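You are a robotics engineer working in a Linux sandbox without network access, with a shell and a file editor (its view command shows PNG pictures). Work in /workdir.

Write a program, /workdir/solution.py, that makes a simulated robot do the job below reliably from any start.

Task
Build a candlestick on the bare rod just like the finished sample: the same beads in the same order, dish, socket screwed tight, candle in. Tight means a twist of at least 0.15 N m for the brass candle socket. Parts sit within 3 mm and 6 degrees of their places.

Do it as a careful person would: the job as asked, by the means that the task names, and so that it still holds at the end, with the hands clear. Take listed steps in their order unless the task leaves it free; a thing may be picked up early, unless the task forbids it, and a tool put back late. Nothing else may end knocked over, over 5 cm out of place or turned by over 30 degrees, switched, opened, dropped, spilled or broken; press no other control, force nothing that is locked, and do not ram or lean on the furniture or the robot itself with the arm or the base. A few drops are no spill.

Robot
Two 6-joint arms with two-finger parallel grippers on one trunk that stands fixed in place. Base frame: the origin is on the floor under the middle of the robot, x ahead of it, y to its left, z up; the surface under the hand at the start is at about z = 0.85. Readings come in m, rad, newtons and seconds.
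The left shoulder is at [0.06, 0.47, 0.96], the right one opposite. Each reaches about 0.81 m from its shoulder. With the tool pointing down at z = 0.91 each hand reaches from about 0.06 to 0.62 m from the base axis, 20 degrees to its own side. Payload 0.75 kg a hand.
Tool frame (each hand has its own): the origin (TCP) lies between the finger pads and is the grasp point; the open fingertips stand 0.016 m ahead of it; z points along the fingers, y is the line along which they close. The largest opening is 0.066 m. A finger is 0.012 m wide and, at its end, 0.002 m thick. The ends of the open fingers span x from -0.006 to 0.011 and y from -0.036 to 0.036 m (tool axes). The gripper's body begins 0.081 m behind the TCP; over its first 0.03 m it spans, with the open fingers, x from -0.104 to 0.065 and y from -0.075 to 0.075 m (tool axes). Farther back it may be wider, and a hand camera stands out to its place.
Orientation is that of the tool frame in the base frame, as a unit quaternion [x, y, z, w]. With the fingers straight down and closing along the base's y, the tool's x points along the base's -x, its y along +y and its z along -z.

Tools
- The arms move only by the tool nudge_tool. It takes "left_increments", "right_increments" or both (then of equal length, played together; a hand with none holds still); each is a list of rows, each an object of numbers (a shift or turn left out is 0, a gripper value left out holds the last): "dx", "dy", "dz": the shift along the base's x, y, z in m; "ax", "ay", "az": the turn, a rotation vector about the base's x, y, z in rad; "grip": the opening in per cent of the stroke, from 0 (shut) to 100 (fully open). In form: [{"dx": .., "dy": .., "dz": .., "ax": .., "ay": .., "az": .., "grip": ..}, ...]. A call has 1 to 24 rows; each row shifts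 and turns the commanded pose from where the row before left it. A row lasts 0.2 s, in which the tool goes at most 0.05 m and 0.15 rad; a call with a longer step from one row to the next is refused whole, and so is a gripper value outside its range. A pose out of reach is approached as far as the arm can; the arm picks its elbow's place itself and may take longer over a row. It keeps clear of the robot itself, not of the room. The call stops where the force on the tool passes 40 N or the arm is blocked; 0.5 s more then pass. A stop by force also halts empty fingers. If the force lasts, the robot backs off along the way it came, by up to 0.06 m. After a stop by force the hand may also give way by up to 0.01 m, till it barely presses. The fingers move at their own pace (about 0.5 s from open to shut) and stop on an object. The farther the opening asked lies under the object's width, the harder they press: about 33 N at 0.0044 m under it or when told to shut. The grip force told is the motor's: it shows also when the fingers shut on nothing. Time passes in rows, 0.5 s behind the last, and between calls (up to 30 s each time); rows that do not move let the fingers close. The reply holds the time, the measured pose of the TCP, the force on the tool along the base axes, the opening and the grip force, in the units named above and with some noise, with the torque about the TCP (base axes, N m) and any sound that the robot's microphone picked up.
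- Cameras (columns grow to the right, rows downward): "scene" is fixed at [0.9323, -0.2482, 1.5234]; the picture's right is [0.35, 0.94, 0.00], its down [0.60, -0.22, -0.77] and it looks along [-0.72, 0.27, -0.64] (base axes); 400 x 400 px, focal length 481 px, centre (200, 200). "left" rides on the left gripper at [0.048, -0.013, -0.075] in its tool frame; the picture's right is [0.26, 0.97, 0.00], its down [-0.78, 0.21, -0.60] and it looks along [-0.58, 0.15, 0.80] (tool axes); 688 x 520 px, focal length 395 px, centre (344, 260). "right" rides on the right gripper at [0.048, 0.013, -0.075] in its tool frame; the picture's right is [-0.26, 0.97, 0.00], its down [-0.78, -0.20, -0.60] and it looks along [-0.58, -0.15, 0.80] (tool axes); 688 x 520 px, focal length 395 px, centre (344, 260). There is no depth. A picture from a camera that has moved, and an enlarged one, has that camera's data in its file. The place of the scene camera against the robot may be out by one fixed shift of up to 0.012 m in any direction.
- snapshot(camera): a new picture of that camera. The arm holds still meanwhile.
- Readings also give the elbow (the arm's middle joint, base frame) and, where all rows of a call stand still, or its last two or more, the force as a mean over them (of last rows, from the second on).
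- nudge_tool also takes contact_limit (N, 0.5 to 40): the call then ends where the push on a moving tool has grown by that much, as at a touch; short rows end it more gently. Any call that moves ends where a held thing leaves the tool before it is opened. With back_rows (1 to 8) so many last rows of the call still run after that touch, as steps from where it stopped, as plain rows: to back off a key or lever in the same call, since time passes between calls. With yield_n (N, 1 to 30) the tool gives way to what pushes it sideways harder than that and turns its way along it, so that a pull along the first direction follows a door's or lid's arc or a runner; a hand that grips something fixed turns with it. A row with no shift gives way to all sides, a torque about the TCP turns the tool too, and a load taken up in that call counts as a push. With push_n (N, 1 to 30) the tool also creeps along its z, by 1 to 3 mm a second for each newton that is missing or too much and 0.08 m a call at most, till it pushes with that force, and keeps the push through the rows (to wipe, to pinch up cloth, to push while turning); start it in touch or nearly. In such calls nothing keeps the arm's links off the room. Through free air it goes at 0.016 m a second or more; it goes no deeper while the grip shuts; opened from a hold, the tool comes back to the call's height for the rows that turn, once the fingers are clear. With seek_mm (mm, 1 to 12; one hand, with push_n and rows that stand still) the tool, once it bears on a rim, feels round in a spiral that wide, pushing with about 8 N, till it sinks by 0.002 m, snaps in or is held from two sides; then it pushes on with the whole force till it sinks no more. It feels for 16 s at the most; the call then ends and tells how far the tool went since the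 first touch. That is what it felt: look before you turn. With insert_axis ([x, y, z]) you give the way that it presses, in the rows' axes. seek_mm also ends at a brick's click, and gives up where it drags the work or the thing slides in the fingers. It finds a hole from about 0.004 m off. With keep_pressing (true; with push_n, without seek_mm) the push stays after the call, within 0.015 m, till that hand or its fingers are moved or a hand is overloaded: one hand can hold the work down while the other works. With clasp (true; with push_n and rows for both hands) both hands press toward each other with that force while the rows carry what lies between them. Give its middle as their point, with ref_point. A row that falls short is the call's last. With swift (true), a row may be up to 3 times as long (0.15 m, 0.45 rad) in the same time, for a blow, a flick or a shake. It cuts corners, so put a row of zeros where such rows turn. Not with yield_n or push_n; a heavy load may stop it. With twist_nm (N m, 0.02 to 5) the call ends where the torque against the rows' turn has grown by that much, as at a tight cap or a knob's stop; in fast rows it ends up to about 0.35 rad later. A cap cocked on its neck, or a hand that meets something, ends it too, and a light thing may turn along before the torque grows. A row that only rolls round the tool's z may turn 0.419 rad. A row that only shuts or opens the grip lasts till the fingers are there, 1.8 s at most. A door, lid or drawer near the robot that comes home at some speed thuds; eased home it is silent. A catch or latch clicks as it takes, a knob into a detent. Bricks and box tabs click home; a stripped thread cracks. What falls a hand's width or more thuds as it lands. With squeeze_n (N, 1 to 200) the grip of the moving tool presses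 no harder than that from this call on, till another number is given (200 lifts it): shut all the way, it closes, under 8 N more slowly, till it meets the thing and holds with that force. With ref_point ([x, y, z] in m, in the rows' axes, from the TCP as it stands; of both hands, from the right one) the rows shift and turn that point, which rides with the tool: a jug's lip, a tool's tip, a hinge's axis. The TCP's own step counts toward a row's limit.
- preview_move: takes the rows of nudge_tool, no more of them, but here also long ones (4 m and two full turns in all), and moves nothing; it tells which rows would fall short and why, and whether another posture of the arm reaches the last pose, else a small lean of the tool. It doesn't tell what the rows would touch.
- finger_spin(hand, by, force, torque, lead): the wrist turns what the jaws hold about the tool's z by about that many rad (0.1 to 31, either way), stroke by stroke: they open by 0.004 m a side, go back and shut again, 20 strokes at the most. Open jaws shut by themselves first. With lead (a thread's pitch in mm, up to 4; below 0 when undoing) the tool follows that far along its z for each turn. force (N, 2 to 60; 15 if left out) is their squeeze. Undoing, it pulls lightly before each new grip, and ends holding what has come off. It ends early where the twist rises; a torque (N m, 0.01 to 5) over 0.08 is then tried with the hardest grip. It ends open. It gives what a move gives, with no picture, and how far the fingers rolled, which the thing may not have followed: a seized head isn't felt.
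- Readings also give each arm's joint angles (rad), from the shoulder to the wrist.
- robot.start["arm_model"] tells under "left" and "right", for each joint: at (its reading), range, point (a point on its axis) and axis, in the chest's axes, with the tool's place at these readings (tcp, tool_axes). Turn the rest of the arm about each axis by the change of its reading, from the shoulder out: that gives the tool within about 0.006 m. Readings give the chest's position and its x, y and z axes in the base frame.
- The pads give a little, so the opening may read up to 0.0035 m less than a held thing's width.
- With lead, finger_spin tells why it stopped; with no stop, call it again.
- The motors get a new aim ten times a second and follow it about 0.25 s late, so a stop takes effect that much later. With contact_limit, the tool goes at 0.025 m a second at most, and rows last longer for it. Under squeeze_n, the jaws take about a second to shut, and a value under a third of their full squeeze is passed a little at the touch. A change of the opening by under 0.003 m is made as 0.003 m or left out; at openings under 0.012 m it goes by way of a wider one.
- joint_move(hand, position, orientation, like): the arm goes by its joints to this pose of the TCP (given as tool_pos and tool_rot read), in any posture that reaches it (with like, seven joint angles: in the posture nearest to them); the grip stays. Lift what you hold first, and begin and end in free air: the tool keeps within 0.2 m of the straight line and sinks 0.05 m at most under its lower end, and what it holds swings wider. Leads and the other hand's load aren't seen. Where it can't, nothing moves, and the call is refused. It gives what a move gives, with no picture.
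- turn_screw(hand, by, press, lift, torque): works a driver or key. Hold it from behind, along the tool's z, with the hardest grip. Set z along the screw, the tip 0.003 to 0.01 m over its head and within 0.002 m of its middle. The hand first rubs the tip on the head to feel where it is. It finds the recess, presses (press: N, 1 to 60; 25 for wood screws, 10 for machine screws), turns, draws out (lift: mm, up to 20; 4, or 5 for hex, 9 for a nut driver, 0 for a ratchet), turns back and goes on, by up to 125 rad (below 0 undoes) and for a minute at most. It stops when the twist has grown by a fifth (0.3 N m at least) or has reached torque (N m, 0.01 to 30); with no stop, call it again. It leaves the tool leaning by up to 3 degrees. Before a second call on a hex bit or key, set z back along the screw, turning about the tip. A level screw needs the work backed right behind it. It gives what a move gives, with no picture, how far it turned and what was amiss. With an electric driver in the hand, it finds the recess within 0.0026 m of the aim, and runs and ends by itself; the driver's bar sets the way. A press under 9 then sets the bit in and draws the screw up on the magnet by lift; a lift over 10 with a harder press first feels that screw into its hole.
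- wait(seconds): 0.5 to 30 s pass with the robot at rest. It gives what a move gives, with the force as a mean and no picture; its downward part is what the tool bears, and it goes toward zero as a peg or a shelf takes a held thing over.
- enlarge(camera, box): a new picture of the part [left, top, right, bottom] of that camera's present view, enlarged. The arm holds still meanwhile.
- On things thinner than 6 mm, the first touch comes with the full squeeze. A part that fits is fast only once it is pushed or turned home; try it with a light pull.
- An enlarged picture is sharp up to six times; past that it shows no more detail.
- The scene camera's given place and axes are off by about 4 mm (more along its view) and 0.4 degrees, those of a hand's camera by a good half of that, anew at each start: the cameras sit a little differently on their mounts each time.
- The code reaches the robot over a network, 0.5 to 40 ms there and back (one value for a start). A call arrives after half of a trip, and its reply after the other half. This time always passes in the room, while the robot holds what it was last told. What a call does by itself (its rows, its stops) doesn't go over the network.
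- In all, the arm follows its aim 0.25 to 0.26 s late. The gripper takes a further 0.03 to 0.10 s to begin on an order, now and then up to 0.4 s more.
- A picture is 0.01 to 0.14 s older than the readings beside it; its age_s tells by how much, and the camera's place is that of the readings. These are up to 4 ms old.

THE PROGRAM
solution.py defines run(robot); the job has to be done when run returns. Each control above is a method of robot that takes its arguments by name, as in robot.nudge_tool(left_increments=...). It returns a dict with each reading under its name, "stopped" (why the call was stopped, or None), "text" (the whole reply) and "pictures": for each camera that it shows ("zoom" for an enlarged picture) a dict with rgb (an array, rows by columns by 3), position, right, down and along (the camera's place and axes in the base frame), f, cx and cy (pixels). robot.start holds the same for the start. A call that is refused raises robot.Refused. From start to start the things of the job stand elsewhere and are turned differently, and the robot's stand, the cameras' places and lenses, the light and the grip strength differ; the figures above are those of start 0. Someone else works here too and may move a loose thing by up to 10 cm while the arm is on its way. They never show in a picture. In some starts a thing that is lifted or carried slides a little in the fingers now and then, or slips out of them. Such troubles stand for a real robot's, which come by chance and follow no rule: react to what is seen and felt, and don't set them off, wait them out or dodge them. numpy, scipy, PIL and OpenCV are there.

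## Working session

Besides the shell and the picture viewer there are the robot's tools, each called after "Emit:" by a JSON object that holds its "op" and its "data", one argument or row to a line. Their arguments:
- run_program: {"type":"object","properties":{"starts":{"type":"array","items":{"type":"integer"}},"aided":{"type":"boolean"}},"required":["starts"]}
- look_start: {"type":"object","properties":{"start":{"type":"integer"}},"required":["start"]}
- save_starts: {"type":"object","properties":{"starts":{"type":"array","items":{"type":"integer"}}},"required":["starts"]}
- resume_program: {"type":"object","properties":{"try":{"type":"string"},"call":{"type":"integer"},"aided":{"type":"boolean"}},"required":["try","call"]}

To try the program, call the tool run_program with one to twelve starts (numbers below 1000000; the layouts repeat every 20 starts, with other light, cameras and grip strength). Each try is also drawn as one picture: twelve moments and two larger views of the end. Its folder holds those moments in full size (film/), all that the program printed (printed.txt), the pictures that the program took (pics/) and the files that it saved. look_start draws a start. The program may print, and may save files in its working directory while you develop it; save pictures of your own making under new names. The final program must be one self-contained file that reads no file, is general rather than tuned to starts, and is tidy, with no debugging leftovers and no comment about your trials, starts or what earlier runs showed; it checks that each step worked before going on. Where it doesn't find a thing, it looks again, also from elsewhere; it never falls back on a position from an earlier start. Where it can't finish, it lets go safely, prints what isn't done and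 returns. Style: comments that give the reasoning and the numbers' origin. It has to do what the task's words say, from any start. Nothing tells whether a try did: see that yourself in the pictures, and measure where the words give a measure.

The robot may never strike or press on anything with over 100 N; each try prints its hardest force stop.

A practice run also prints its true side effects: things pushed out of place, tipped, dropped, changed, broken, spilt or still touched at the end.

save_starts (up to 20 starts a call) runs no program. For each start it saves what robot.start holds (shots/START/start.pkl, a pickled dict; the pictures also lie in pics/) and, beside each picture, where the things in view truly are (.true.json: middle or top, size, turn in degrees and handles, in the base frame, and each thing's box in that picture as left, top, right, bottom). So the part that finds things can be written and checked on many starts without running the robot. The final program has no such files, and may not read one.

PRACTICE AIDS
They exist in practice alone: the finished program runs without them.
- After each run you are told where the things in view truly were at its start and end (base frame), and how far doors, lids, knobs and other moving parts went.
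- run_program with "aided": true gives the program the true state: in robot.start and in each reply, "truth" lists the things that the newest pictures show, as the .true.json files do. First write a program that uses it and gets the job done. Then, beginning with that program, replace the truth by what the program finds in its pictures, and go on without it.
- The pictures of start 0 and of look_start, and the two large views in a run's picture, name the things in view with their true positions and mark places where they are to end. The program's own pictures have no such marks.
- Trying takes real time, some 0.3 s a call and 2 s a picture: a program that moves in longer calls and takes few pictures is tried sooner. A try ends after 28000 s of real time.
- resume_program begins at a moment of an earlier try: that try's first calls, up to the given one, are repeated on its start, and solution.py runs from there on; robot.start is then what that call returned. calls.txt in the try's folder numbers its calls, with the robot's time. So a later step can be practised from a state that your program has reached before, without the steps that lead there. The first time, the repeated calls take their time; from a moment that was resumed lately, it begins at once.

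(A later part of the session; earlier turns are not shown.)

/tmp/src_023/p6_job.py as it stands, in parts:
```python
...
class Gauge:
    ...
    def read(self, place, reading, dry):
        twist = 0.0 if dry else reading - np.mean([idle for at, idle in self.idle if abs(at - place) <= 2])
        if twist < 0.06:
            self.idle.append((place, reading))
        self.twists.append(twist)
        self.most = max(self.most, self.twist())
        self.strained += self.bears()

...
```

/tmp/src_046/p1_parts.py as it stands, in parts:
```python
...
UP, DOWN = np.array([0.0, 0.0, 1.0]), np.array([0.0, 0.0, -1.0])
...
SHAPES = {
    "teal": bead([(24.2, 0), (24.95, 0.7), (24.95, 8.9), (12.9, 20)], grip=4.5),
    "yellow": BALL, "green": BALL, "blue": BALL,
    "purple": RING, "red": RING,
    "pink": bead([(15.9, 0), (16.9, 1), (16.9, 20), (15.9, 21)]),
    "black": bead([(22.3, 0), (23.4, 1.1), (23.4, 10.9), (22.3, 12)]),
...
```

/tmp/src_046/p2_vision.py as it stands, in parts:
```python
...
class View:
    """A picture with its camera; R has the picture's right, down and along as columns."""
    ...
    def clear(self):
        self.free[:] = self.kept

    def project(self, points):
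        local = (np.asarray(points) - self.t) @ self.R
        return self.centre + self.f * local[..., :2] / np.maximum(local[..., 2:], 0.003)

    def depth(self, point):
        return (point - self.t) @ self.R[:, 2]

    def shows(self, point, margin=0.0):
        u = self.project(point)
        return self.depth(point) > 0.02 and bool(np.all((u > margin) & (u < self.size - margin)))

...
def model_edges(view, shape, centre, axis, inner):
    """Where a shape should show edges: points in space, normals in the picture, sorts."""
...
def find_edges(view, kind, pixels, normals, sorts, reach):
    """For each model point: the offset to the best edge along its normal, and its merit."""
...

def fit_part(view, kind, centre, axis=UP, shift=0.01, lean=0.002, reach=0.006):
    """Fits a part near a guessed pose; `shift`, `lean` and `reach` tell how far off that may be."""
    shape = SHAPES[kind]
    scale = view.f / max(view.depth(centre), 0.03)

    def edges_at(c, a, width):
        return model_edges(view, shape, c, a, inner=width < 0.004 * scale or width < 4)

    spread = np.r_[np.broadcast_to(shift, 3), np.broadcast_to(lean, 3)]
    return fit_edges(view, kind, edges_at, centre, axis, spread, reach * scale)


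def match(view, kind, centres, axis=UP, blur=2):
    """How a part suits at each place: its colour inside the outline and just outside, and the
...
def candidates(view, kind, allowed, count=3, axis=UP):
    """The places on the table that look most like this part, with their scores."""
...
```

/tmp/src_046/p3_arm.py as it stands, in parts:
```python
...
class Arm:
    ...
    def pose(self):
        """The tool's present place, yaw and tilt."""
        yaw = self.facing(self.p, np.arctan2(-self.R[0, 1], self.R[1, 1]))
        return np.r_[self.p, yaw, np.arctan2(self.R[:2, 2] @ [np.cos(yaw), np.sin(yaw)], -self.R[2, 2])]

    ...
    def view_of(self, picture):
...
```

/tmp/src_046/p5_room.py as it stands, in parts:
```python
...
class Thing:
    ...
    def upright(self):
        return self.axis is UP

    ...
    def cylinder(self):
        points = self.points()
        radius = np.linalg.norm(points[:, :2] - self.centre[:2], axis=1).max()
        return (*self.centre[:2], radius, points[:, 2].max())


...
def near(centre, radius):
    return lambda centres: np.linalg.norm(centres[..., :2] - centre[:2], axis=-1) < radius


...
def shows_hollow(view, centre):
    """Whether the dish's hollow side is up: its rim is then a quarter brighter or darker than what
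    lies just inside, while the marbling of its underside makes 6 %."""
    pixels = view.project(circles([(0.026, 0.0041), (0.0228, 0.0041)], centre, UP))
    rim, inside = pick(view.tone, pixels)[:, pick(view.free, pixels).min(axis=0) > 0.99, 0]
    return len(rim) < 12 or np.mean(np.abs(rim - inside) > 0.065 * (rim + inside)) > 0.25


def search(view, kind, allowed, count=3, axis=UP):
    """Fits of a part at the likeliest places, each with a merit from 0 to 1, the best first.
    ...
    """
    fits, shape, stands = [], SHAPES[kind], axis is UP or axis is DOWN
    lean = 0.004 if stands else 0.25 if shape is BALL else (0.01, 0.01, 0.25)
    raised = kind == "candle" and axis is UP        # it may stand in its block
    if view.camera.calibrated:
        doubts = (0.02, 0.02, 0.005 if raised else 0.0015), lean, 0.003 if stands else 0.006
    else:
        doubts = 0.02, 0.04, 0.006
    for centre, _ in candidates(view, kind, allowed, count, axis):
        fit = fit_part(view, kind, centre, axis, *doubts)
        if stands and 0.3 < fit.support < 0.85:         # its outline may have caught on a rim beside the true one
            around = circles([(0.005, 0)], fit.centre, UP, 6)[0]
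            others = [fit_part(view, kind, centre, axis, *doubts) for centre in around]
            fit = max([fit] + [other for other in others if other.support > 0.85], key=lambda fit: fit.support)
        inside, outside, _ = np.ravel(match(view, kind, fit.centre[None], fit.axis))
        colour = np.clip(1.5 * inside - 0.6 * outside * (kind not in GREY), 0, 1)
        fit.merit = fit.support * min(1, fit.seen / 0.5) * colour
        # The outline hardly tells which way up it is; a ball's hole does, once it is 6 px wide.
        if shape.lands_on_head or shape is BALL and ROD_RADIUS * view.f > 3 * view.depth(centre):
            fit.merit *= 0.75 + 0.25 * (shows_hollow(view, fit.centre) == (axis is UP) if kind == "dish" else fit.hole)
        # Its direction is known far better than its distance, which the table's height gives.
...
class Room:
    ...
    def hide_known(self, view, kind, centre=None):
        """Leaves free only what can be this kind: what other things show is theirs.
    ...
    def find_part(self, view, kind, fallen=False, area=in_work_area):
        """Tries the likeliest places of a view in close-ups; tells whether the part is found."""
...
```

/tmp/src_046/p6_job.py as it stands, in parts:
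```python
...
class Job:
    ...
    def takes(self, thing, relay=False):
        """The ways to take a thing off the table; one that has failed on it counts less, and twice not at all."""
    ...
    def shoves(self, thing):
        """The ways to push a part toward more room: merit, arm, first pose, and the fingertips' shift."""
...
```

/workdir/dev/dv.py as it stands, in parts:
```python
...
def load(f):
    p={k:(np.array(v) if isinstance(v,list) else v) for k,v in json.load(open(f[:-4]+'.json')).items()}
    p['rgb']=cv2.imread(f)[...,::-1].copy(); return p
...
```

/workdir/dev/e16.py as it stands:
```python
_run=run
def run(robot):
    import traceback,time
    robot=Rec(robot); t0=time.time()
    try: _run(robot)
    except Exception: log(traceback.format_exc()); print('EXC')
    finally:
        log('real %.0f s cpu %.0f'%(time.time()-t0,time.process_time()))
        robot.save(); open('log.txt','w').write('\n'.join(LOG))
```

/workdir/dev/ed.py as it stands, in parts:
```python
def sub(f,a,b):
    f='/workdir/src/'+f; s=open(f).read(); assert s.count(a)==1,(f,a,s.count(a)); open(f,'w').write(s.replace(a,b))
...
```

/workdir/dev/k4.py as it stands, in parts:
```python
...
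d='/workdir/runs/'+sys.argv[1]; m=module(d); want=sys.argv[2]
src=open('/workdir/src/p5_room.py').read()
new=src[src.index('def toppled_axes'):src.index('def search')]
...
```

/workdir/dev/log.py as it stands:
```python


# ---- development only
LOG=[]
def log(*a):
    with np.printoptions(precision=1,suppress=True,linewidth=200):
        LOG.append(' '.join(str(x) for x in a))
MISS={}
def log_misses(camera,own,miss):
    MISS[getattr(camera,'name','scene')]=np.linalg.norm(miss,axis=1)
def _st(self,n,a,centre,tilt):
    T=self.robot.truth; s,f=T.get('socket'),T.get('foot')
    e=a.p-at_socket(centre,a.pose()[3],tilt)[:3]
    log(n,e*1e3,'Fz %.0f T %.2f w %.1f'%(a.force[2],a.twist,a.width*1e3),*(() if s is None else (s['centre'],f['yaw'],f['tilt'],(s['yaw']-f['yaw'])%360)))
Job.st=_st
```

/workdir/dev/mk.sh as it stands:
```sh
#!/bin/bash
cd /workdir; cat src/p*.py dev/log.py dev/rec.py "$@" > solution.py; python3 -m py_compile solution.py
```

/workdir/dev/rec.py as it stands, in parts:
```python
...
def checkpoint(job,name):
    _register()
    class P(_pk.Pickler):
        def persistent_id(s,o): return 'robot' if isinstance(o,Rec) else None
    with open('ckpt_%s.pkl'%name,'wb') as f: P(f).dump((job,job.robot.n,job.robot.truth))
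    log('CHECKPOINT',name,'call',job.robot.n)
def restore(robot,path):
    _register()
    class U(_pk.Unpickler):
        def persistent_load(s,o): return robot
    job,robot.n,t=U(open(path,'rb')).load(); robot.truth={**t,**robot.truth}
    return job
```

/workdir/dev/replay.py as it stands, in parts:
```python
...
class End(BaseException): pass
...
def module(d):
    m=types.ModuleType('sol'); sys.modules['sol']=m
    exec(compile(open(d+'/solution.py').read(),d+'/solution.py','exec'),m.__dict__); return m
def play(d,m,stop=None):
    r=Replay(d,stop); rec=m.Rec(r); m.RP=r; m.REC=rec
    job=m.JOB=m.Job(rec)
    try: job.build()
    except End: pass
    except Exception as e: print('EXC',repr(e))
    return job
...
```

View /workdir/runs/047_start9008/film.png

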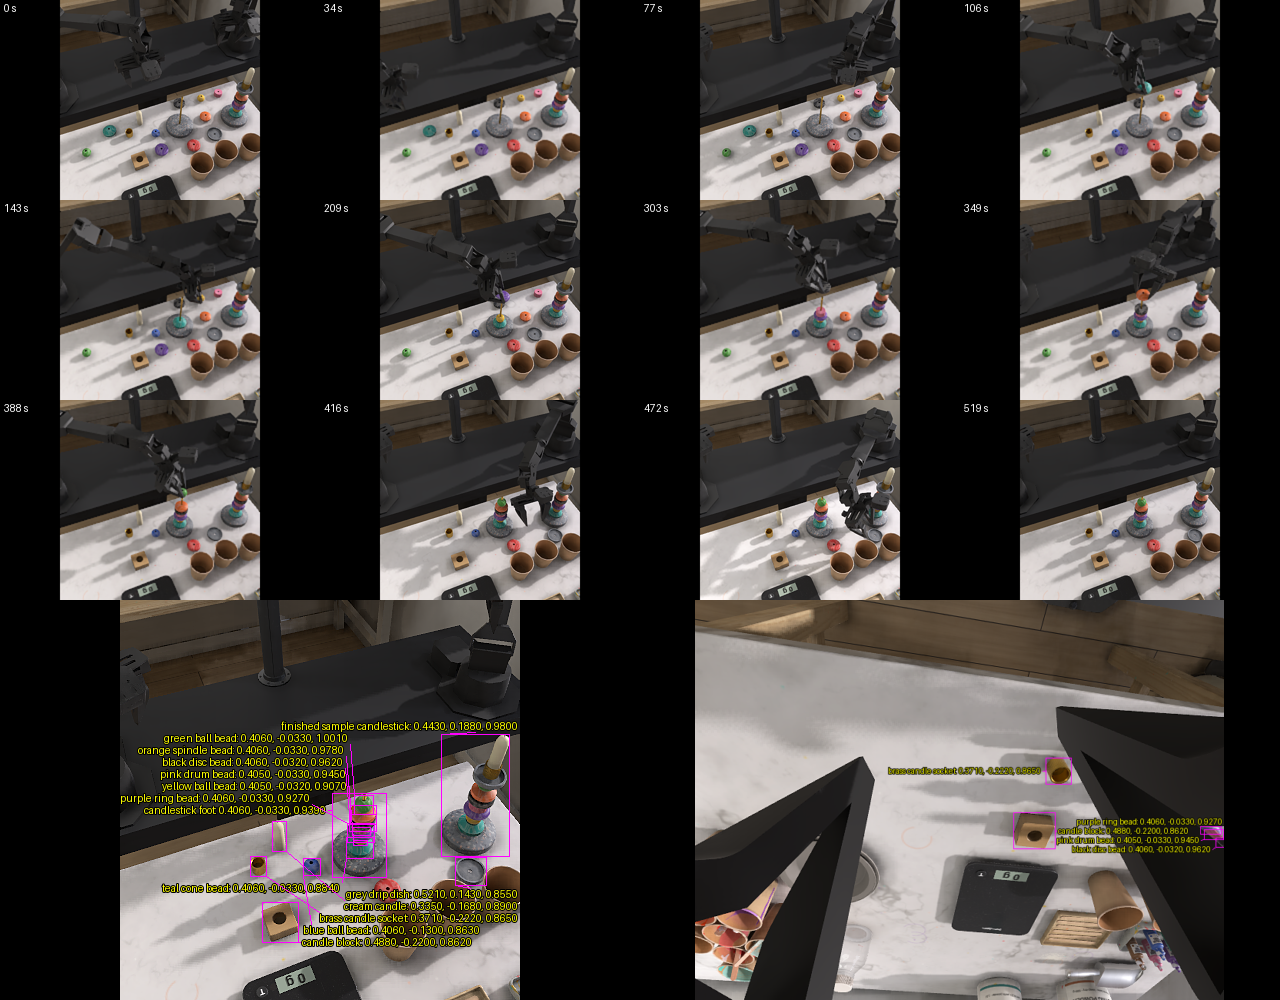

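```bash
cd /workdir && cp solution.py /tmp/solution_047.py; ls runs/047_start9008 runs/047_start9008/pics | tail -60 | tr '\n' ' '; tail -62 runs/047_start9008/calls.txt | cut -c1-100 | tr '\n' ';'
```

```text
372_scene.json 372_scene.png 373_zoom.json 373_zoom.png 376_scene.json 376_scene.png 377_zoom.json 377_zoom.png 378_zoom.json 378_zoom.png 379_zoom.json 379_zoom.png 380_zoom.json 380_zoom.png 383_left.json 383_left.png 386_left.json 386_left.png 389_left.json 389_left.png 393_right.json 393_right.png 397_right.json 397_right.png 400_right.json 400_right.png 405_left.json 405_left.png 408_scene.json 408_scene.png 411_scene.json 411_scene.png 413_left.json 413_left.png 414_scene.json 414_scene.png 415_zoom.json 415_zoom.png 418_scene.json 418_scene.png 419_zoom.json 419_zoom.png 420_zoom.json 420_zoom.png 421_zoom.json 421_zoom.png 422_zoom.json 422_zoom.png 425_left.json 425_left.png 428_left.json 428_left.png 431_left.json 431_left.png 435_right.json 435_right.png 438_right.json 438_right.png 442_right.json 442_right.png 351 427.7 s wait;352 427.8 s snapshot;353 431.4 s nudge_tool;354 432.4 s wait;355 432.4 s snapshot;356 437.0 s nudge_tool;357 438.0 s wait;358 438.0 s snapshot;359 441.4 s nudge_tool;360 443.7 s nudge_tool;361 444.7 s wait;362 444.7 s snapshot;363 447.1 s nudge_tool;364 448.1 s wait;365 448.1 s snapshot;366 452.5 s nudge_tool;367 453.6 s wait;368 453.6 s snapshot;369 458.7 s nudge_tool;370 465.1 s nudge_tool;371 466.6 s nudge_tool;372 467.6 s wait;373 467.7 s snapshot;374 469.0 s wait;375 469.7 s nudge_tool;376 469.7 s snapshot;377 470.9 s wait;378 471.6 s nudge_tool;379 471.6 s snapshot;380 472.7 s wait;381 472.7 s snapshot;382 472.7 s snapshot;383 472.7 s enlarge;384 478.9 s nudge_tool;385 483.0 s nudge_tool;386 483.0 s snapshot;387 483.0 s enlarge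;388 483.2 s enlarge;389 483.3 s enlarge;390 483.4 s enlarge;391 486.0 s nudge_tool;392 487.1 s wait;393 487.1 s snapshot;394 490.5 s nudge_tool;395 491.5 s wait;396 491.6 s snapshot;397 496.0 s nudge_tool;398 497.0 s wait;399 497.0 s snapshot;400 500.3 s nudge_tool;401 502.6 s nudge_tool;402 503.6 s wait;403 503.6 s snapshot;404 506.0 s nudge_tool;405 507.0 s wait;406 507.0 s snapshot;407 511.7 s nudge_tool;408 512.7 s wait;409 512.7 s snapshot;410 514.2 s wait;411 515.1 s nudge_tool;412 518.8 s nudge_tool;
```

```bash
cd /workdir && dev/mk.sh dev/e16.py
```

```text
(no output)
```

Emit:
{"op": "run_program", "data": {
  "starts": [9008,12319],
  "aided": true
}}

```text
start 9008: the program ran to its end; ended at 1131 s after 950 calls; force stops 0; side effects: none; picture: runs/048_start9008/film.png
truly, at the start (base frame, m): candlestick foot middle [0.405, -0.032, 0.939], turned -95.0 degrees; teal cone bead middle [0.327, -0.287, 0.86], turned -30.0 degrees; yellow ball bead middle [0.317, 0.106, 0.863], turned -129.0 degrees; purple ring bead middle [0.474, -0.134, 0.857], turned -86.0 degrees; pink drum bead middle [0.318, 0.187, 0.861], turned -104.0 degrees; black disc bead middle [0.303, 0.014, 0.856], turned 1.0 degrees; orange spindle bead middle [0.406, 0.079, 0.86], turned -94.0 degrees; green ball bead middle [0.39, -0.384, 0.863], turned 0.0 degrees; grey drip dish middle [0.487, 0.076, 0.855], turned -82.0 degrees; cream candle middle [0.335, -0.168, 0.89], turned -72.0 degrees; brass candle socket middle [0.371, -0.222, 0.865], turned -99.0 degrees; blue ball bead middle [0.406, -0.13, 0.863], turned -90.0 degrees; finished sample candlestick middle [0.443, 0.188, 0.98], turned -83.0 degrees; candle block middle [0.488, -0.22,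 0.862], turned -90.0 degrees; red ring bead middle [0.502, -0.02, 0.857], turned -90.0 degrees; clean paper cup middle [0.6, -0.05, 0.892], turned -80.0 degrees
truly, at the end (base frame, m): candlestick foot middle [0.406, -0.037, 0.939], turned -98.0 degrees; teal cone bead middle [0.406, -0.037, 0.884], turned 42.0 degrees; yellow ball bead middle [0.406, -0.036, 0.907], turned -129.0 degrees; purple ring bead middle [0.406, -0.037, 0.927], turned -126.0 degrees; pink drum bead middle [0.406, -0.037, 0.945], turned -73.0 degrees; black disc bead middle [0.406, -0.037, 0.962], turned 22.0 degrees; orange spindle bead middle [0.406, -0.037, 0.978], turned -137.0 degrees; green ball bead middle [0.406, -0.037, 1.001], turned -13.0 degrees; grey drip dish middle [0.406, -0.037, 1.018], turned -42.0 degrees; cream candle middle [0.406, -0.037, 1.07], turned -33.0 degrees; brass candle socket middle [0.406, -0.037, 1.033], turned -160.0 degrees; finished sample candlestick middle [0.443, 0.188, 0.98], turned -83.0 degrees; blue ball bead middle [0.406, -0.13, 0.863], turned -90.0 degrees; candle block middle [0.488, -0.22, 0.862], turned -90.0 degrees
truly, parts that move: scale tare button slides from 0 (shut) to 2 (open) mm: -0 at the start, -0 to -0 on the way, -0 at the end
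The teal bead is in place.
The yellow bead is in place.
The purple bead is in place.
The pink bead is in place.
Setback: stopped in row 1 (right hand): the held thing left the tool; the commanded pose is now the measured one.
The black bead is in place.
The orange bead is in place.
Setback: stopped in row 4 (right hand): the held thing left the tool; the commanded pose is now the measured one.
The green bead is in place.
The dish is in place.
The socket is in place.
The candle is in place.
The socket is tight: at least 0.159 N m.

start 12319: the program ran to its end; ended at 988 s after 777 calls; force stops 0; side effects: none; picture: runs/048_start12319/film.png
truly, at the start (base frame, m): candlestick foot middle [0.348, -0.032, 0.939], turned -92.0 degrees; teal cone bead middle [0.276, -0.201, 0.86], turned 87.0 degrees; yellow ball bead middle [0.258, -0.059, 0.863], turned 117.0 degrees; purple ring bead middle [0.455, -0.107, 0.857], turned -76.0 degrees; pink drum bead middle [0.285, 0.213, 0.861], turned 118.0 degrees; black disc bead middle [0.288, -0.13, 0.856], turned -90.0 degrees; orange spindle bead middle [0.308, 0.079, 0.86], turned 11.0 degrees; green ball bead middle [0.449, -0.302, 0.863], turned 57.0 degrees; grey drip dish middle [0.407, 0.075, 0.855], turned -83.0 degrees; cream candle middle [0.38, -0.21, 0.896], turned -120.0 degrees; brass candle socket middle [0.345, -0.381, 0.865], turned -85.0 degrees; finished sample candlestick middle [0.415, 0.209, 0.98], turned -69.0 degrees; blue ball bead middle [0.356, -0.13, 0.863], turned -90.0 degrees; candle block middle [0.38, -0.21, 0.862], turned -120.0 degrees; red ring bead middle [0.452, -0.02, 0.857], turned -90.0 degrees; clean paper cup middle [0.54, 0.045, 0.892], turned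 -125.0 degrees
truly, at the end (base frame, m): candlestick foot middle [0.347, -0.034, 0.939], turned -93.0 degrees; teal cone bead middle [0.348, -0.034, 0.884], turned 33.0 degrees; yellow ball bead middle [0.347, -0.034, 0.907], turned 108.0 degrees; purple ring bead middle [0.347, -0.034, 0.927], turned -63.0 degrees; pink drum bead middle [0.347, -0.034, 0.945], turned 147.0 degrees; black disc bead middle [0.348, -0.034, 0.962], turned -117.0 degrees; orange spindle bead middle [0.347, -0.033, 0.978], turned 32.0 degrees; green ball bead middle [0.347, -0.034, 1.001], turned 48.0 degrees; grey drip dish middle [0.347, -0.033, 1.018], turned -125.0 degrees; cream candle middle [0.347, -0.034, 1.07], turned -68.0 degrees; brass candle socket middle [0.347, -0.034, 1.033], turned -39.0 degrees; finished sample candlestick middle [0.415, 0.209, 0.98], turned -69.0 degrees; candle block middle [0.38, -0.21, 0.862], turned -120.0 degrees; blue ball bead middle [0.356, -0.13, 0.863], turned -90.0 degrees; scale tare button middle [0.544, -0.285, 0.869], slid to -0.0 (shut 0.0, open 0.002); clean paper cup middle [0.54, 0.235, 0.892], turned -95.0 degrees
truly, parts that move: scale tare button slides from 0 (shut) to 2 (open) mm: -0 at the start, -0 to -0 on the way, -0 at the end
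The teal bead is in place.
The yellow bead is in place.
The purple bead is in place.
The pink bead is in place.
The black bead is in place.
The orange bead is in place.
The green bead is in place.
The dish is in place.
The socket is in place.
Setback: it isn't where it was.
The candle is in place.
The socket is tight: at least 0.176 N m.
```

```bash
cd /workdir && ls runs/047_start9008/pics | grep png | tail -42 | tr '\n' ' '; python3 - <<'E'
import cv2,numpy as np
d='/workdir/runs/047_start9008/pics/'
ims=[cv2.resize(cv2.imread(d+f),(560,424)) for f in ('405_left.png','413_left.png','415_zoom.png','419_zoom.png')]
cv2.imwrite('/tmp/m.png',np.vstack([np.hstack(ims[:2]),np.hstack(ims[2:])]))
E
cat runs/047_start9008/printed.txt | tail -5; cat runs/047_start9008/pics/405_left.json
```

```text
324_scene.png 328_right.png 329_scene.png 341_right.png 342_zoom.png 352_scene.png 356_right.png 360_right.png 361_scene.png 366_left.png 369_scene.png 371_left.png 372_scene.png 373_zoom.png 376_scene.png 377_zoom.png 378_zoom.png 379_zoom.png 380_zoom.png 383_left.png 386_left.png 389_left.png 393_right.png 397_right.png 400_right.png 405_left.png 408_scene.png 411_scene.png 413_left.png 414_scene.png 415_zoom.png 418_scene.png 419_zoom.png 420_zoom.png 421_zoom.png 422_zoom.png 425_left.png 428_left.png 431_left.png 435_right.png 438_right.png 442_right.png The green bead is in place.
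Setback: it isn't where it was.
Setback: it isn't where it was.
Setback: no hand can get at the dish.
Stopped: the dish can't be found. Not done: dish, socket, candle.
{"position": [0.4577, 0.0308, 0.9568], "right": [-0.7635, 0.6107, -0.2097], "down": [0.0142, 0.3405, 0.9402], "along": [0.6455, 0.7149, -0.2686], "f": 394.6, "cx": 344.0, "cy": 260.0, "age_s": 0.084}
```

View /tmp/m.png

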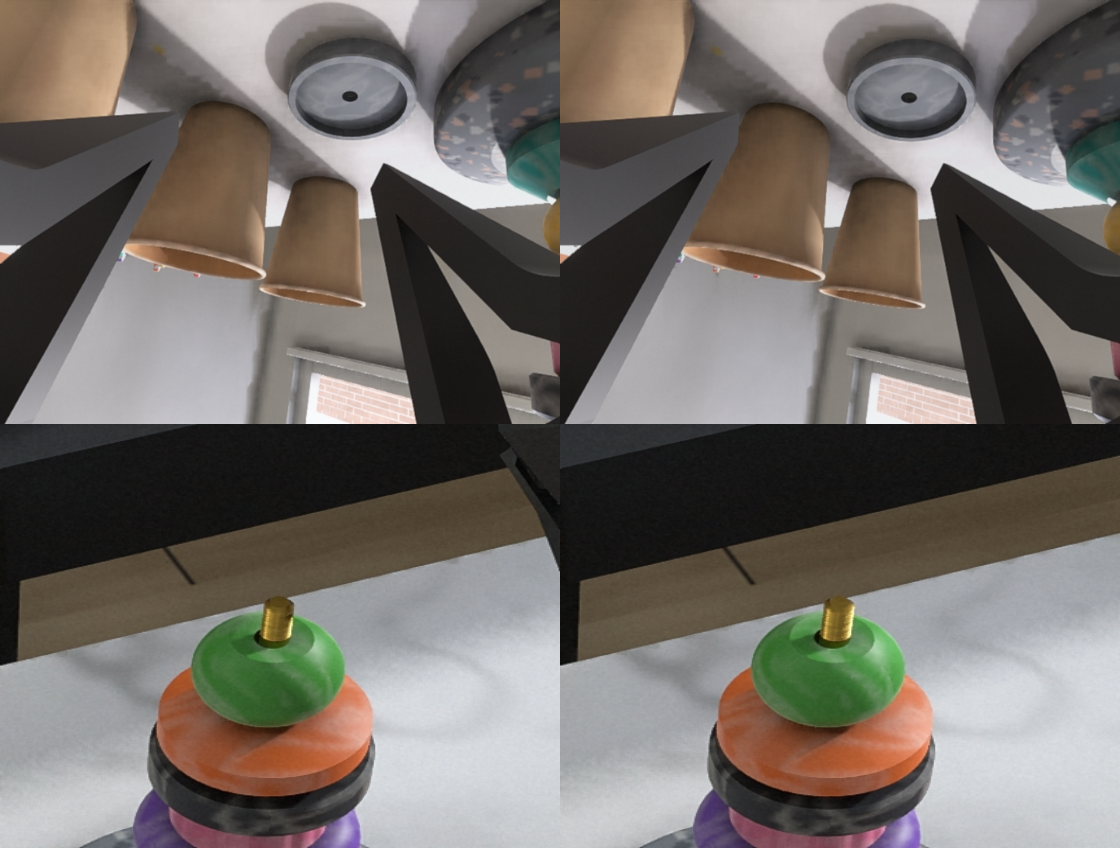

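```bash
cd /workdir && cat > dev/k31.py <<'E'
exec(open('/workdir/dev/replay.py').read().split("if __name__")[0])
import io,contextlib
d='/workdir/runs/048_start9008'; m=module(d)
po=m.Job.put_on
def f(s,kind):
    if kind=='dish': raise End()
    return po(s,kind)
m.Job.put_on=f
with contextlib.redirect_stdout(io.StringIO()): job=play(d,m)
m.Job.put_on=po
m.checkpoint(job,'9008')
room=job.room
print([(k,(t.centre*1e3).round()) for k,t in room.things.items()]); print([np.array(c.cylinder())*1e3 for c in room.cups]); print(room.sample.centre*1e3,room.foot.centre*1e3)
def pic(n):
    p=json.load(open('/workdir/runs/047_start9008/pics/%s.json'%n)); p={k:np.array(v) if isinstance(v,list) else v for k,v in p.items()}
    p['rgb']=cv2.imread('/workdir/runs/047_start9008/pics/%s.png'%n)[...,::-1].copy(); return p
arm=job.arms[0]
for n in ('383_left','386_left','389_left','405_left','413_left','425_left','428_left','431_left'):
    v=arm.view_of(pic(n)); m.LOG.clear()
    ok=room.find_part(v,'dish',fallen=True); t=room.things.get('dish')
    print(n,arm.pose()*1e3,ok and (t.centre*1e3,t.merit,t.upright(),t.unsure))
    if ok:
        T=list(job.takes(t,relay=True)); print('   takes',[(k.arm.name,k.grip,k.shape.side,round(k.merit,2)) for k in T])
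        print('   shoves',[(round(s[0],2),s[1].name) for s in job.shoves(t)])
E
OMP_NUM_THREADS=1 timeout 550 python3 dev/k31.py
```

```text
[('blue', array([ 406., -132.,  863.])), ('red', array([502., -22., 857.])), ('candle', array([ 335., -170.,  890.])), ('socket', array([ 371., -224.,  865.])), ('dish', array([486.,  75., 854.])), ('block', array([ 486., -215.,  862.]))]
[array([594.4, 240.2,  38.5, 933. ]), array([603.8, 139.4,  38.5, 933. ]), array([591.6,  43.8,  38.5, 933. ]), array([603.4, -55.2,  38.5, 933. ])]
[443.7 186.9 862. ] [406.1 -35.4 862. ]
383_left [  161.7   280.3  1142.9 -1086.7   143.5] False
386_left [ 157.9   41.  1151.7 -639.9  155.1] False
389_left [  177.6   400.8  1143.4 -1220.9   156.4] False
405_left [514.4  98.7 922.5 677.9 603.6] (array([522.5, 142.1, 854.1]), np.float64(0.7022727272727273), False, np.False_)
   takes []
   shoves [(np.float64(-inf), 'left'), (np.float64(-inf), 'left'), (np.float64(-inf), 'left'), (np.float64(-inf), 'right'), (np.float64(-inf), 'right'), (np.float64(-inf), 'right'), (np.float64(-inf), 'left'), (np.float64(-inf), 'left'), (np.float64(-inf), 'left'), (np.float64(-inf), 'right'), (np.float64(-inf), 'right'), (np.float64(-inf), 'right')]
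413_left [514.6  99.1 921.3 677.9 603.7] False
425_left [  160.6   278.1  1144.9 -1087.1   143. ] False
428_left [ 162.9   43.1 1150.8 -645.1  152.5] False
431_left [  176.8   400.9  1145.  -1219.1   155.3] False
```

```bash
cd /workdir && cat > dev/ck9008.py <<'E'
exec(open('/workdir/dev/replay.py').read().split("if __name__")[0])
import subprocess
src=''.join(open(f).read()+'\n' for f in sorted(glob.glob('/workdir/src/p*.py'))+['/workdir/dev/log.py','/workdir/dev/rec.py'])
m=types.ModuleType('sol'); sys.modules['sol']=m; exec(compile(src,'src','exec'),m.__dict__)
class R:
    start=None; Refused=Exception; truth={}; n=0
job=m.restore(R(),'/workdir/ckpt_9008.pkl'); room=job.room
def pic(n,run='047_start9008'):
    p=json.load(open('/workdir/runs/%s/pics/%s.json'%(run,n))); p={k:np.array(v) if isinstance(v,list) else v for k,v in p.items()}
    p['rgb']=cv2.imread('/workdir/runs/%s/pics/%s.png'%(run,n))[...,::-1].copy(); return p
E
cat > dev/k32.py <<'E'
exec(open('/workdir/dev/ck9008.py').read())
arm=job.arms[0]; out=[]
room.things.pop('dish')
for n in ('405_left','413_left','377_zoom','378_zoom','379_zoom','380_zoom','376_scene'):
    p=pic(n)
    v=arm.view_of(p) if 'left' in n else m.View(p,room.scene,room.scene.read)
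    C=np.array([.522,.142,.854])
    room.hide_known(v,'dish',C)
    img=(np.clip(v.rgb,0,1)*255).astype(np.uint8)[...,::-1].copy()
    if not v.shows(C): print(n,'not shown'); continue
    for axis in (m.UP,m.DOWN):
        for fit in m.search(v,'dish',m.near(C,0.05),1,axis):
            ins,outs,_=np.ravel(m.match(v,'dish',fit.centre[None],fit.axis))
            print(n,axis[2],fit.centre*1e3,'merit %.2f sup %.2f seen %.2f in %.2f out %.2f'%(fit.merit,fit.support,fit.seen,ins,outs),m.shows_hollow(v,fit.centre))
            pts,_,_=m.model_edges(v,m.SHAPES['dish'],fit.centre,fit.axis,True)
            for u in v.project(pts): cv2.circle(img,tuple(u.round().astype(int)),1,(0,255,0) if axis is m.UP else (0,0,255),-1)
    img[v.free<.5]//=2
    u=v.project(C).astype(int); r=int(v.f*.05/v.depth(C))
    like=cv2.cvtColor((v.like('dish')*255).astype(np.uint8),cv2.COLOR_GRAY2BGR)
    out.append(np.vstack([cv2.resize(cv2.getRectSubPix(i,(2*r,2*r),tuple(map(float,u))),(400,400)) for i in (img,like)]))
cv2.imwrite('/tmp/m.png',np.hstack(out))
E
OMP_NUM_THREADS=1 timeout 550 python3 dev/k32.py
```

```text
405_left 1.0 [522.6 142.4 854.1] merit 0.58 sup 0.58 seen 1.00 in 0.89 out 0.12 True
405_left -1.0 [522.5 142.1 854.1] merit 0.70 sup 0.94 seen 1.00 in 0.88 out 0.12 True
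413_left 1.0 [528.  147.9 854.1] merit 0.37 sup 0.37 seen 1.00 in 0.89 out 0.11 True
413_left -1.0 [528.3 148.4 854.1] merit 0.29 sup 0.38 seen 1.00 in 0.89 out 0.11 True
377_zoom not shown
378_zoom 1.0 [520.2 142.4 854.1] merit 0.74 sup 0.74 seen 0.91 in 0.92 out 0.00 True
378_zoom -1.0 [520.4 142.5 854.1] merit 0.68 sup 0.91 seen 0.86 in 0.92 out 0.00 True
379_zoom not shown
380_zoom not shown
376_scene 1.0 [520.5 139.9 854.1] merit 0.97 sup 0.97 seen 0.66 in 0.97 out 0.00 True
376_scene -1.0 [520.5 140.  854.1] merit 0.73 sup 0.97 seen 0.66 in 0.96 out 0.00 True
```

View /tmp/m.png

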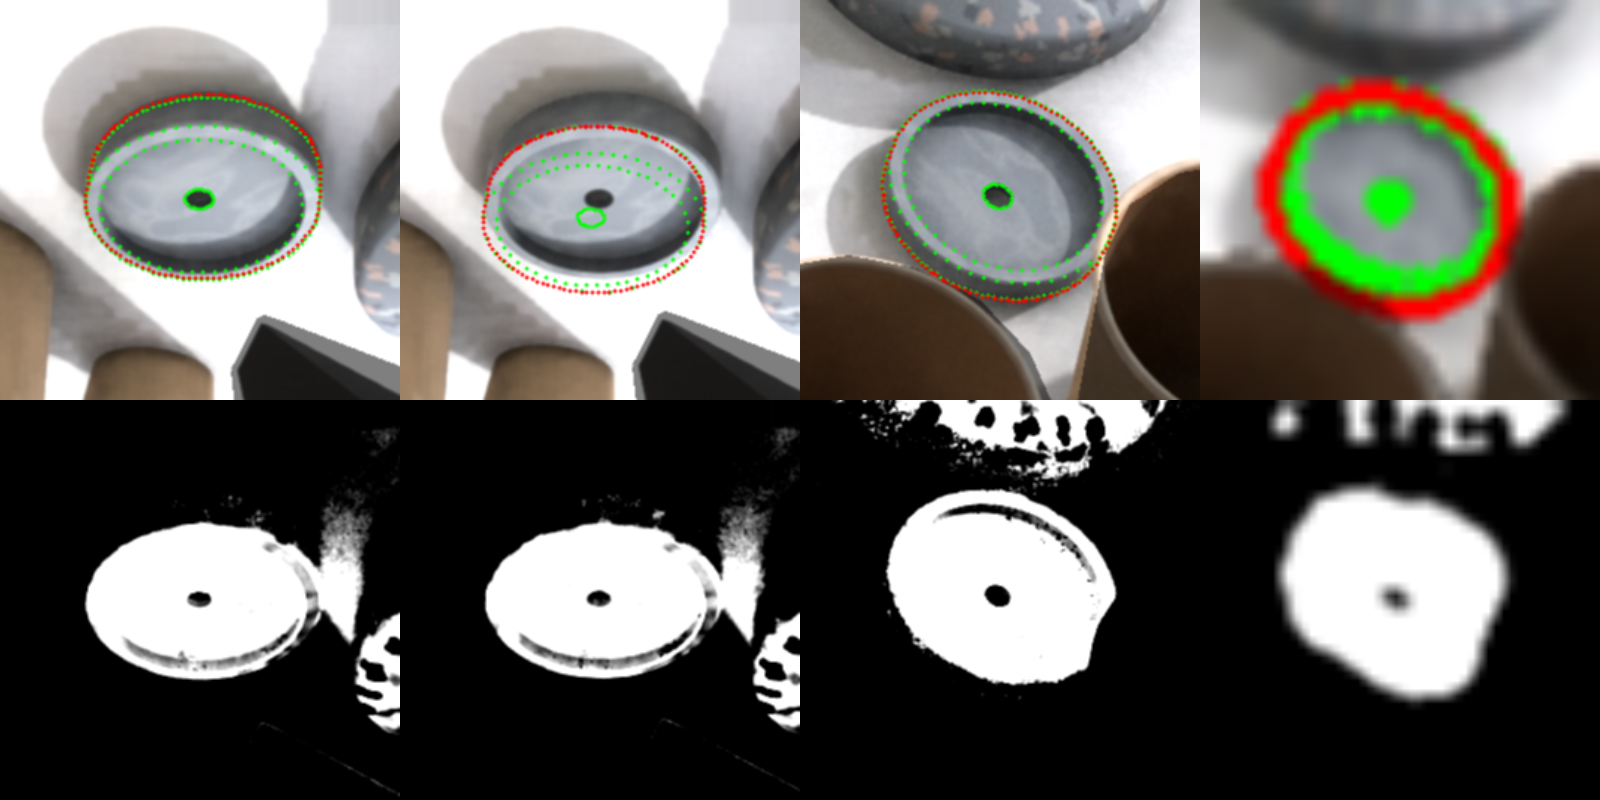

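```bash
cd /workdir && cat > dev/k33.py <<'E'
exec(open('/workdir/dev/ck9008.py').read())
arm=job.arms[0]; out=[]
room.things.pop('dish')
for n in ('405_left','413_left','378_zoom'):
    p=pic(n)
    v=arm.view_of(p) if 'left' in n else m.View(p,room.scene,room.scene.read)
    C=np.array([.5225,.142,.8541]) if 'left' in n else np.array([.5203,.1424,.8541])
    room.hide_known(v,'dish',C)
    for axis in (m.UP,m.DOWN):
      for lean in (0.004,0.02):
        fit=m.fit_part(v,'dish',C,axis,(0.02,0.02,0.0015),lean,0.003)
        print(n,axis[2],lean,fit.centre*1e3,fit.axis*1e3,'sup %.2f'%fit.support)
        if lean==0.004:
            pts,nor,so=m.model_edges(v,m.SHAPES['dish'],fit.centre,fit.axis,True)
            off,mer,seen=m.find_edges(v,'dish',v.project(pts),nor,so,5)
            print('   outl',off[so==0][::4],'\n   mer',(mer[so==0][::4]*10).round().astype(int))
            if axis is m.UP: print('   hole',off[110:134:3],'\n   inner',off[134:182:2],'\n   crease',off[182:])
E
OMP_NUM_THREADS=1 timeout 550 python3 dev/k33.py
```

```text
405_left 1.0 0.004 [522.2 141.8 854.7] [  -0.3   -0.1 1000. ] sup 0.57
   outl [-2.7  1.1  0.8 -0.4 -0.3 -0.2 -0.1  0.   0.2 -0.  -0.  -0.1 -0.1  0.6 -0.9 -2.7 -3.   2.3  2.7  3.   3.5  3.6  3.7  3.9  3.7  3.1  2.5  1.5] 
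   mer [2 1 4 4 4 8 8 8 8 8 8 7 7 7 7 8 0 2 3 3 2 3 2 2 2 3 3 1]
   hole [-0.  -0.1 -0.1 -0.6 -0.8 -0.8 -0.7 -0.1] 
   inner [0.2 0.1 0.1 0.3 0.3 0.2 0.7 0.6 1.  0.8 1.1 1.1 1.1 1.1 1.2 1.1 1.3 1.4 1.  0.8 0.3 0.2 0.  0.1] 
   crease [-0.5 -0.1 -0.1 -0.  -0.1 -0.   0.1  0.  -0.   0.1  0.1  0.1  0.1  0.2  0.2  0.1  0.   0.  -0.   0.  -0.4 -0. ]
405_left 1.0 0.02 [522.2 142.  854.6] [  -2.9   -1.1 1000. ] sup 0.61
405_left -1.0 0.004 [521.2 140.  856.2] [    0.6     0.8 -1000. ] sup 0.93
   outl [-0.8 -0.3  0.3 -0.4  0.   0.2  0.2  0.4  0.5  0.2  0.2  0.   0.   0.1 -1.9 -2.2 -2.  -0.1 -0.1 -0.   0.3  0.2  0.5  0.6  0.6  0.3  0.2 -0.1] 
   mer [1 1 4 3 5 8 8 8 8 8 8 7 6 7 7 3 0 2 3 3 2 3 2 2 2 3 3 1]
405_left -1.0 0.02 [521.4 140.5 855.7] [   8.4    9.1 -999.9] sup 0.94
413_left 1.0 0.004 [522.3 141.7 854.7] [  -0.3   -0.1 1000. ] sup 0.57
   outl [-2.8 -0.4  0.7 -0.3 -0.1 -0.1 -0.1 -0.1 -0.1  0.   0.1 -0.1 -0.   0.8 -0.8 -2.7  0.8  2.5  2.8  3.1  3.4  3.8  4.2  4.1  3.6  3.3  2.4 -5.7] 
   mer [5 1 3 4 3 6 9 8 8 9 7 8 7 6 6 8 0 1 3 3 3 3 3 2 2 3 3 7]
   hole [ 0.  -0.  -0.2 -0.6 -0.8 -0.7 -0.6 -0.1] 
   inner [0.1 0.3 0.3 0.3 0.1 0.2 0.6 0.5 1.  1.1 1.2 1.1 1.1 1.2 1.6 1.1 1.5 1.4 1.  0.9 0.3 0.2 0.1 0. ] 
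   crease [-0.3 -0.2 -0.  -0.1  0.   0.1  0.1  0.1  0.   0.1  0.   0.1 -0.   0.1  0.2  0.1  0.1  0.1 -0.  -0.   0.1  0. ]
413_left 1.0 0.02 [522.4 141.9 854.5] [  -2.9   -1.2 1000. ] sup 0.59
413_left -1.0 0.004 [521.3 140.  856.1] [    0.6     0.7 -1000. ] sup 0.94
   outl [-5.  -1.8  0.3 -0.2  0.2  0.1  0.2  0.2  0.2  0.3  0.2  0.   0.1  0.2 -1.8 -2.2 -1.   0.  -0.   0.1  0.1  0.5  0.8  0.8  0.5  0.3  0.  -0.1] 
   mer [7 1 3 4 4 7 9 8 8 8 7 8 7 6 6 3 1 1 3 3 3 3 3 2 2 3 4 2]
413_left -1.0 0.02 [521.6 140.4 855.6] [   8.5    8.9 -999.9] sup 0.95
378_zoom 1.0 0.004 [520.2 142.5 854. ] [  -0.1    0.3 1000. ] sup 0.74
   outl [-2.7 -5.9 -0.9  1.1  1.2  4.8  1.9  1.9 -2.  -5.5  2.   1.8  1.6  1.4 -4.5 -0.9 -0.8 -0.9 -0.2 -0.7 -0.1  0.1  0.1 -0.5 -0.6 -0.7 -0.8 -0.2] 
   mer [4 0 3 1 4 4 3 3 1 0 3 3 3 3 7 8 8 6 5 7 8 8 4 5 7 7 6 7]
   hole [ 0.1 -0.2 -0.5 -0.3 -0.3 -0.1  0.2  0.1] 
   inner [0.3 0.2 0.1 0.2 0.2 0.4 0.3 0.5 0.4 0.8 0.7 0.6 0.8 0.8 0.8 0.6 0.3 0.2 0.1 0.2 0.  0.1 0.1 0.2] 
   crease [-1.1 -1.  -0.9 -0.9 -0.7 -0.7 -0.5 -0.7 -0.6 -0.6 -0.5 -0.4 -0.5 -0.4 -0.4 -0.3 -0.2 -0.4 -0.4 -0.6]
378_zoom 1.0 0.02 [520.1 142.5 854. ] [  -2.2    5.1 1000. ] sup 0.66
378_zoom -1.0 0.004 [520.4 142.4 854.2] [   -0.3     0.1 -1000. ] sup 0.91
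   outl [-3.7 -5.9 -0.9  0.3  0.2  3.9  0.8  0.9 -3.  -5.9 -3.5  1.3  1.2  1.4 -4.5 -0.7 -0.2 -0.1  0.7  0.2  0.8  1.1  1.1  0.3  0.1 -0.1 -0.6 -0.2] 
   mer [4 0 3 2 4 4 3 3 1 0 0 3 3 3 7 8 7 5 5 6 9 8 3 4 7 7 6 6]
378_zoom -1.0 0.02 [520.5 142.2 854.3] [  -7.6    7.6 -999.9] sup 0.93
```

```bash
cd /workdir && cat > /tmp/q.py <<'E'
import glob,re,collections,numpy as np
M=collections.defaultdict(list)
for f in glob.glob('/workdir/runs/04[1-468]_*/log.txt'):
    for l in open(f):
        if l.startswith('pick '):
            k=l.split()[1]; r=re.search(r'float64\(([\d.]+)\)',l)
            M[k].append(float(r.group(1)) if r else 0)
for k,v in M.items(): print(k,len(v),'zero',sum(x==0 for x in v),np.sort([x for x in v if x])[:14])
E
python3 /tmp/q.py
```

```text
teal 59 zero 2 [0.86 0.89 0.9  0.9  0.92 0.93 0.93 0.93 0.94 0.94 0.95 0.95 0.95 0.96]
yellow 67 zero 2 [0.81 0.85 0.85 0.85 0.86 0.86 0.87 0.88 0.88 0.89 0.89 0.89 0.89 0.89]
purple 61 zero 2 [0.87 0.92 0.92 0.92 0.94 0.95 0.95 0.95 0.97 0.97 0.97 0.98 0.98 0.99]
pink 61 zero 1 [0.9  0.94 0.94 0.95 0.95 0.96 0.96 0.96 0.96 0.97 0.97 0.97 0.97 0.97]
black 60 zero 2 [0.75 0.8  0.9  0.94 0.94 0.94 0.95 0.95 0.95 0.95 0.95 0.96 0.96 0.96]
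orange 55 zero 0 [0.86 0.99 0.99 1.   1.   1.   1.   1.   1.   1.   1.   1.   1.   1.  ]
green 59 zero 1 [0.87 0.91 0.93 0.94 0.95 0.95 0.95 0.95 0.95 0.95 0.96 0.97 0.97 0.97]
dish 56 zero 0 [0.83 0.89 0.89 0.92 0.92 0.92 0.93 0.93 0.94 0.94 0.94 0.94 0.95 0.95]
socket 53 zero 0 [0.58 0.59 0.72 0.72 0.73 0.75 0.75 0.78 0.78 0.8  0.8  0.81 0.82 0.82]
candle 76 zero 17 [0.74 0.74 0.75 0.75 0.75 0.76 0.78 0.85 0.85 0.87 0.87 0.87 0.87 0.88]
```

```bash
cd /workdir && python3 - <<'E'
import sys; sys.path.insert(0,'dev')
from ed import *
sub('p2_vision.py','''def fit_part(view, kind, centre, axis=UP, shift=0.01, lean=0.002, reach=0.006):''','''def fit_part(view, kind, centre, axis=UP, shift=0.01, lean=0.002, reach=0.006, rings=True):''')
sub('p2_vision.py','''inner=width < 0.004 * scale or width < 4)''','''inner=rings and (width < 0.004 * scale or width < 4))''')
sub('p5_room.py','''    for centre, _ in candidates(view, kind, allowed, count, axis):
        fit = fit_part(view, kind, centre, axis, *doubts)
''','''    # The dish's shadow can make its wall look 1.5 mm taller, so that its rim and its outline disagree.
    fit_at = functools.partial(fit_part, view, kind, rings=kind != "dish")
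    for centre, _ in candidates(view, kind, allowed, count, axis):
        fit = fit_at(centre, axis, *doubts)
''')
sub('p5_room.py','''others = [fit_part(view, kind, centre, axis, *doubts) for centre in around]''','''others = [fit_at(centre, axis, *doubts) for centre in around]''')
E
OMP_NUM_THREADS=1 timeout 550 python3 dev/k32.py; ls runs/047_start12319/pics | grep png | awk -F_ '$1>200 && $1<340' | tr '\n' ' '; sed -n 195,290p runs/047_start12319/calls.txt | sed 's/nudge_tool/n/; s/snapshot/S/; s/enlarge/E/; s/wait/w/; s/ s / /' | tr '\n' ';'
```

```text
405_left 1.0 [522.2 141.7 854.1] merit 0.94 sup 0.94 seen 1.00 in 0.87 out 0.12 True
405_left -1.0 [522.5 142.2 854.1] merit 0.70 sup 0.94 seen 1.00 in 0.88 out 0.12 True
413_left 1.0 [528.  148.  854.1] merit 0.37 sup 0.37 seen 1.00 in 0.89 out 0.11 True
413_left -1.0 [528.3 148.4 854.1] merit 0.27 sup 0.36 seen 1.00 in 0.89 out 0.11 True
377_zoom not shown
378_zoom 1.0 [520.6 142.2 854.1] merit 0.92 sup 0.92 seen 0.87 in 0.92 out 0.00 True
378_zoom -1.0 [520.3 142.5 854.1] merit 0.68 sup 0.91 seen 0.87 in 0.92 out 0.00 True
379_zoom not shown
380_zoom not shown
376_scene 1.0 [520.6 139.6 854.1] merit 0.99 sup 0.99 seen 0.66 in 0.96 out 0.00 True
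376_scene -1.0 [520.5 139.7 854.1] merit 0.73 sup 0.97 seen 0.66 in 0.96 out 0.00 True
202_right.png 207_right.png 208_scene.png 212_left.png 213_scene.png 228_scene.png 230_left.png 231_scene.png 232_zoom.png 234_scene.png 235_zoom.png 236_zoom.png 240_left.png 243_scene.png 246_left.png 247_scene.png 274_scene.png 275_scene.png 277_scene.png 278_zoom.png 282_right.png 283_scene.png 298_right.png 299_zoom.png 306_scene.png 313_right.png 317_right.png 318_scene.png 323_left.png 324_scene.png 339_left.png 195 251.6 n;196 253.1 n;197 254.1 w;198 255.7 n;199 258.2 n;200 259.3 w;201 260.2 n;202 260.2 S;203 261.4 w;204 261.4 S;205 261.4 S;206 261.5 E;207 265.9 n;208 265.9 S;209 265.9 E;210 266.0 E;211 272.6 n;212 276.1 n;213 277.1 w;214 277.2 S;215 278.7 w;216 279.7 n;217 279.7 S;218 281.9 n;219 282.9 w;220 282.9 S;221 283.1 S;222 284.2 n;223 285.6 n;224 286.9 n;225 287.9 n;226 289.2 n;227 290.2 n;228 291.0 n;229 292.0 n;230 292.9 n;231 294.5 n;232 295.5 w;233 297.1 n;234 302.4 n;235 307.8 n;236 309.5 n;237 311.3 n;238 312.4 n;239 313.6 n;240 314.5 n;241 315.7 n;242 316.5 n;243 317.5 w;244 318.4 n;245 320.0 n;246 320.0 S;247 320.1 S;248 324.9 n;249 324.9 S;250 325.0 E;251 330.5 n;252 332.6 n;253 333.7 w;254 333.7 S;255 333.9 S;256 334.9 n;257 336.0 n;258 337.4 n;259 338.3 n;260 339.2 n;261 340.2 n;262 341.1 n;263 342.7 n;264 343.7 w;265 345.2 n;266 349.8 n;267 351.0 n;268 352.0 w;269 352.0 S;270 352.1 E;271 353.1 n;272 354.0 n;273 354.9 n;274 356.5 n;275 357.4 n;276 358.6 n;277 358.6 S;278 359.9 n;279 361.5 n;280 363.2 n;281 364.8 n;282 366.3 n;283 367.4 w;284 367.4 S;285 369.2 n;286 371.0 n;287 372.0 w;288 372.0 S;289 372.1 S;290 377.4 n;
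```

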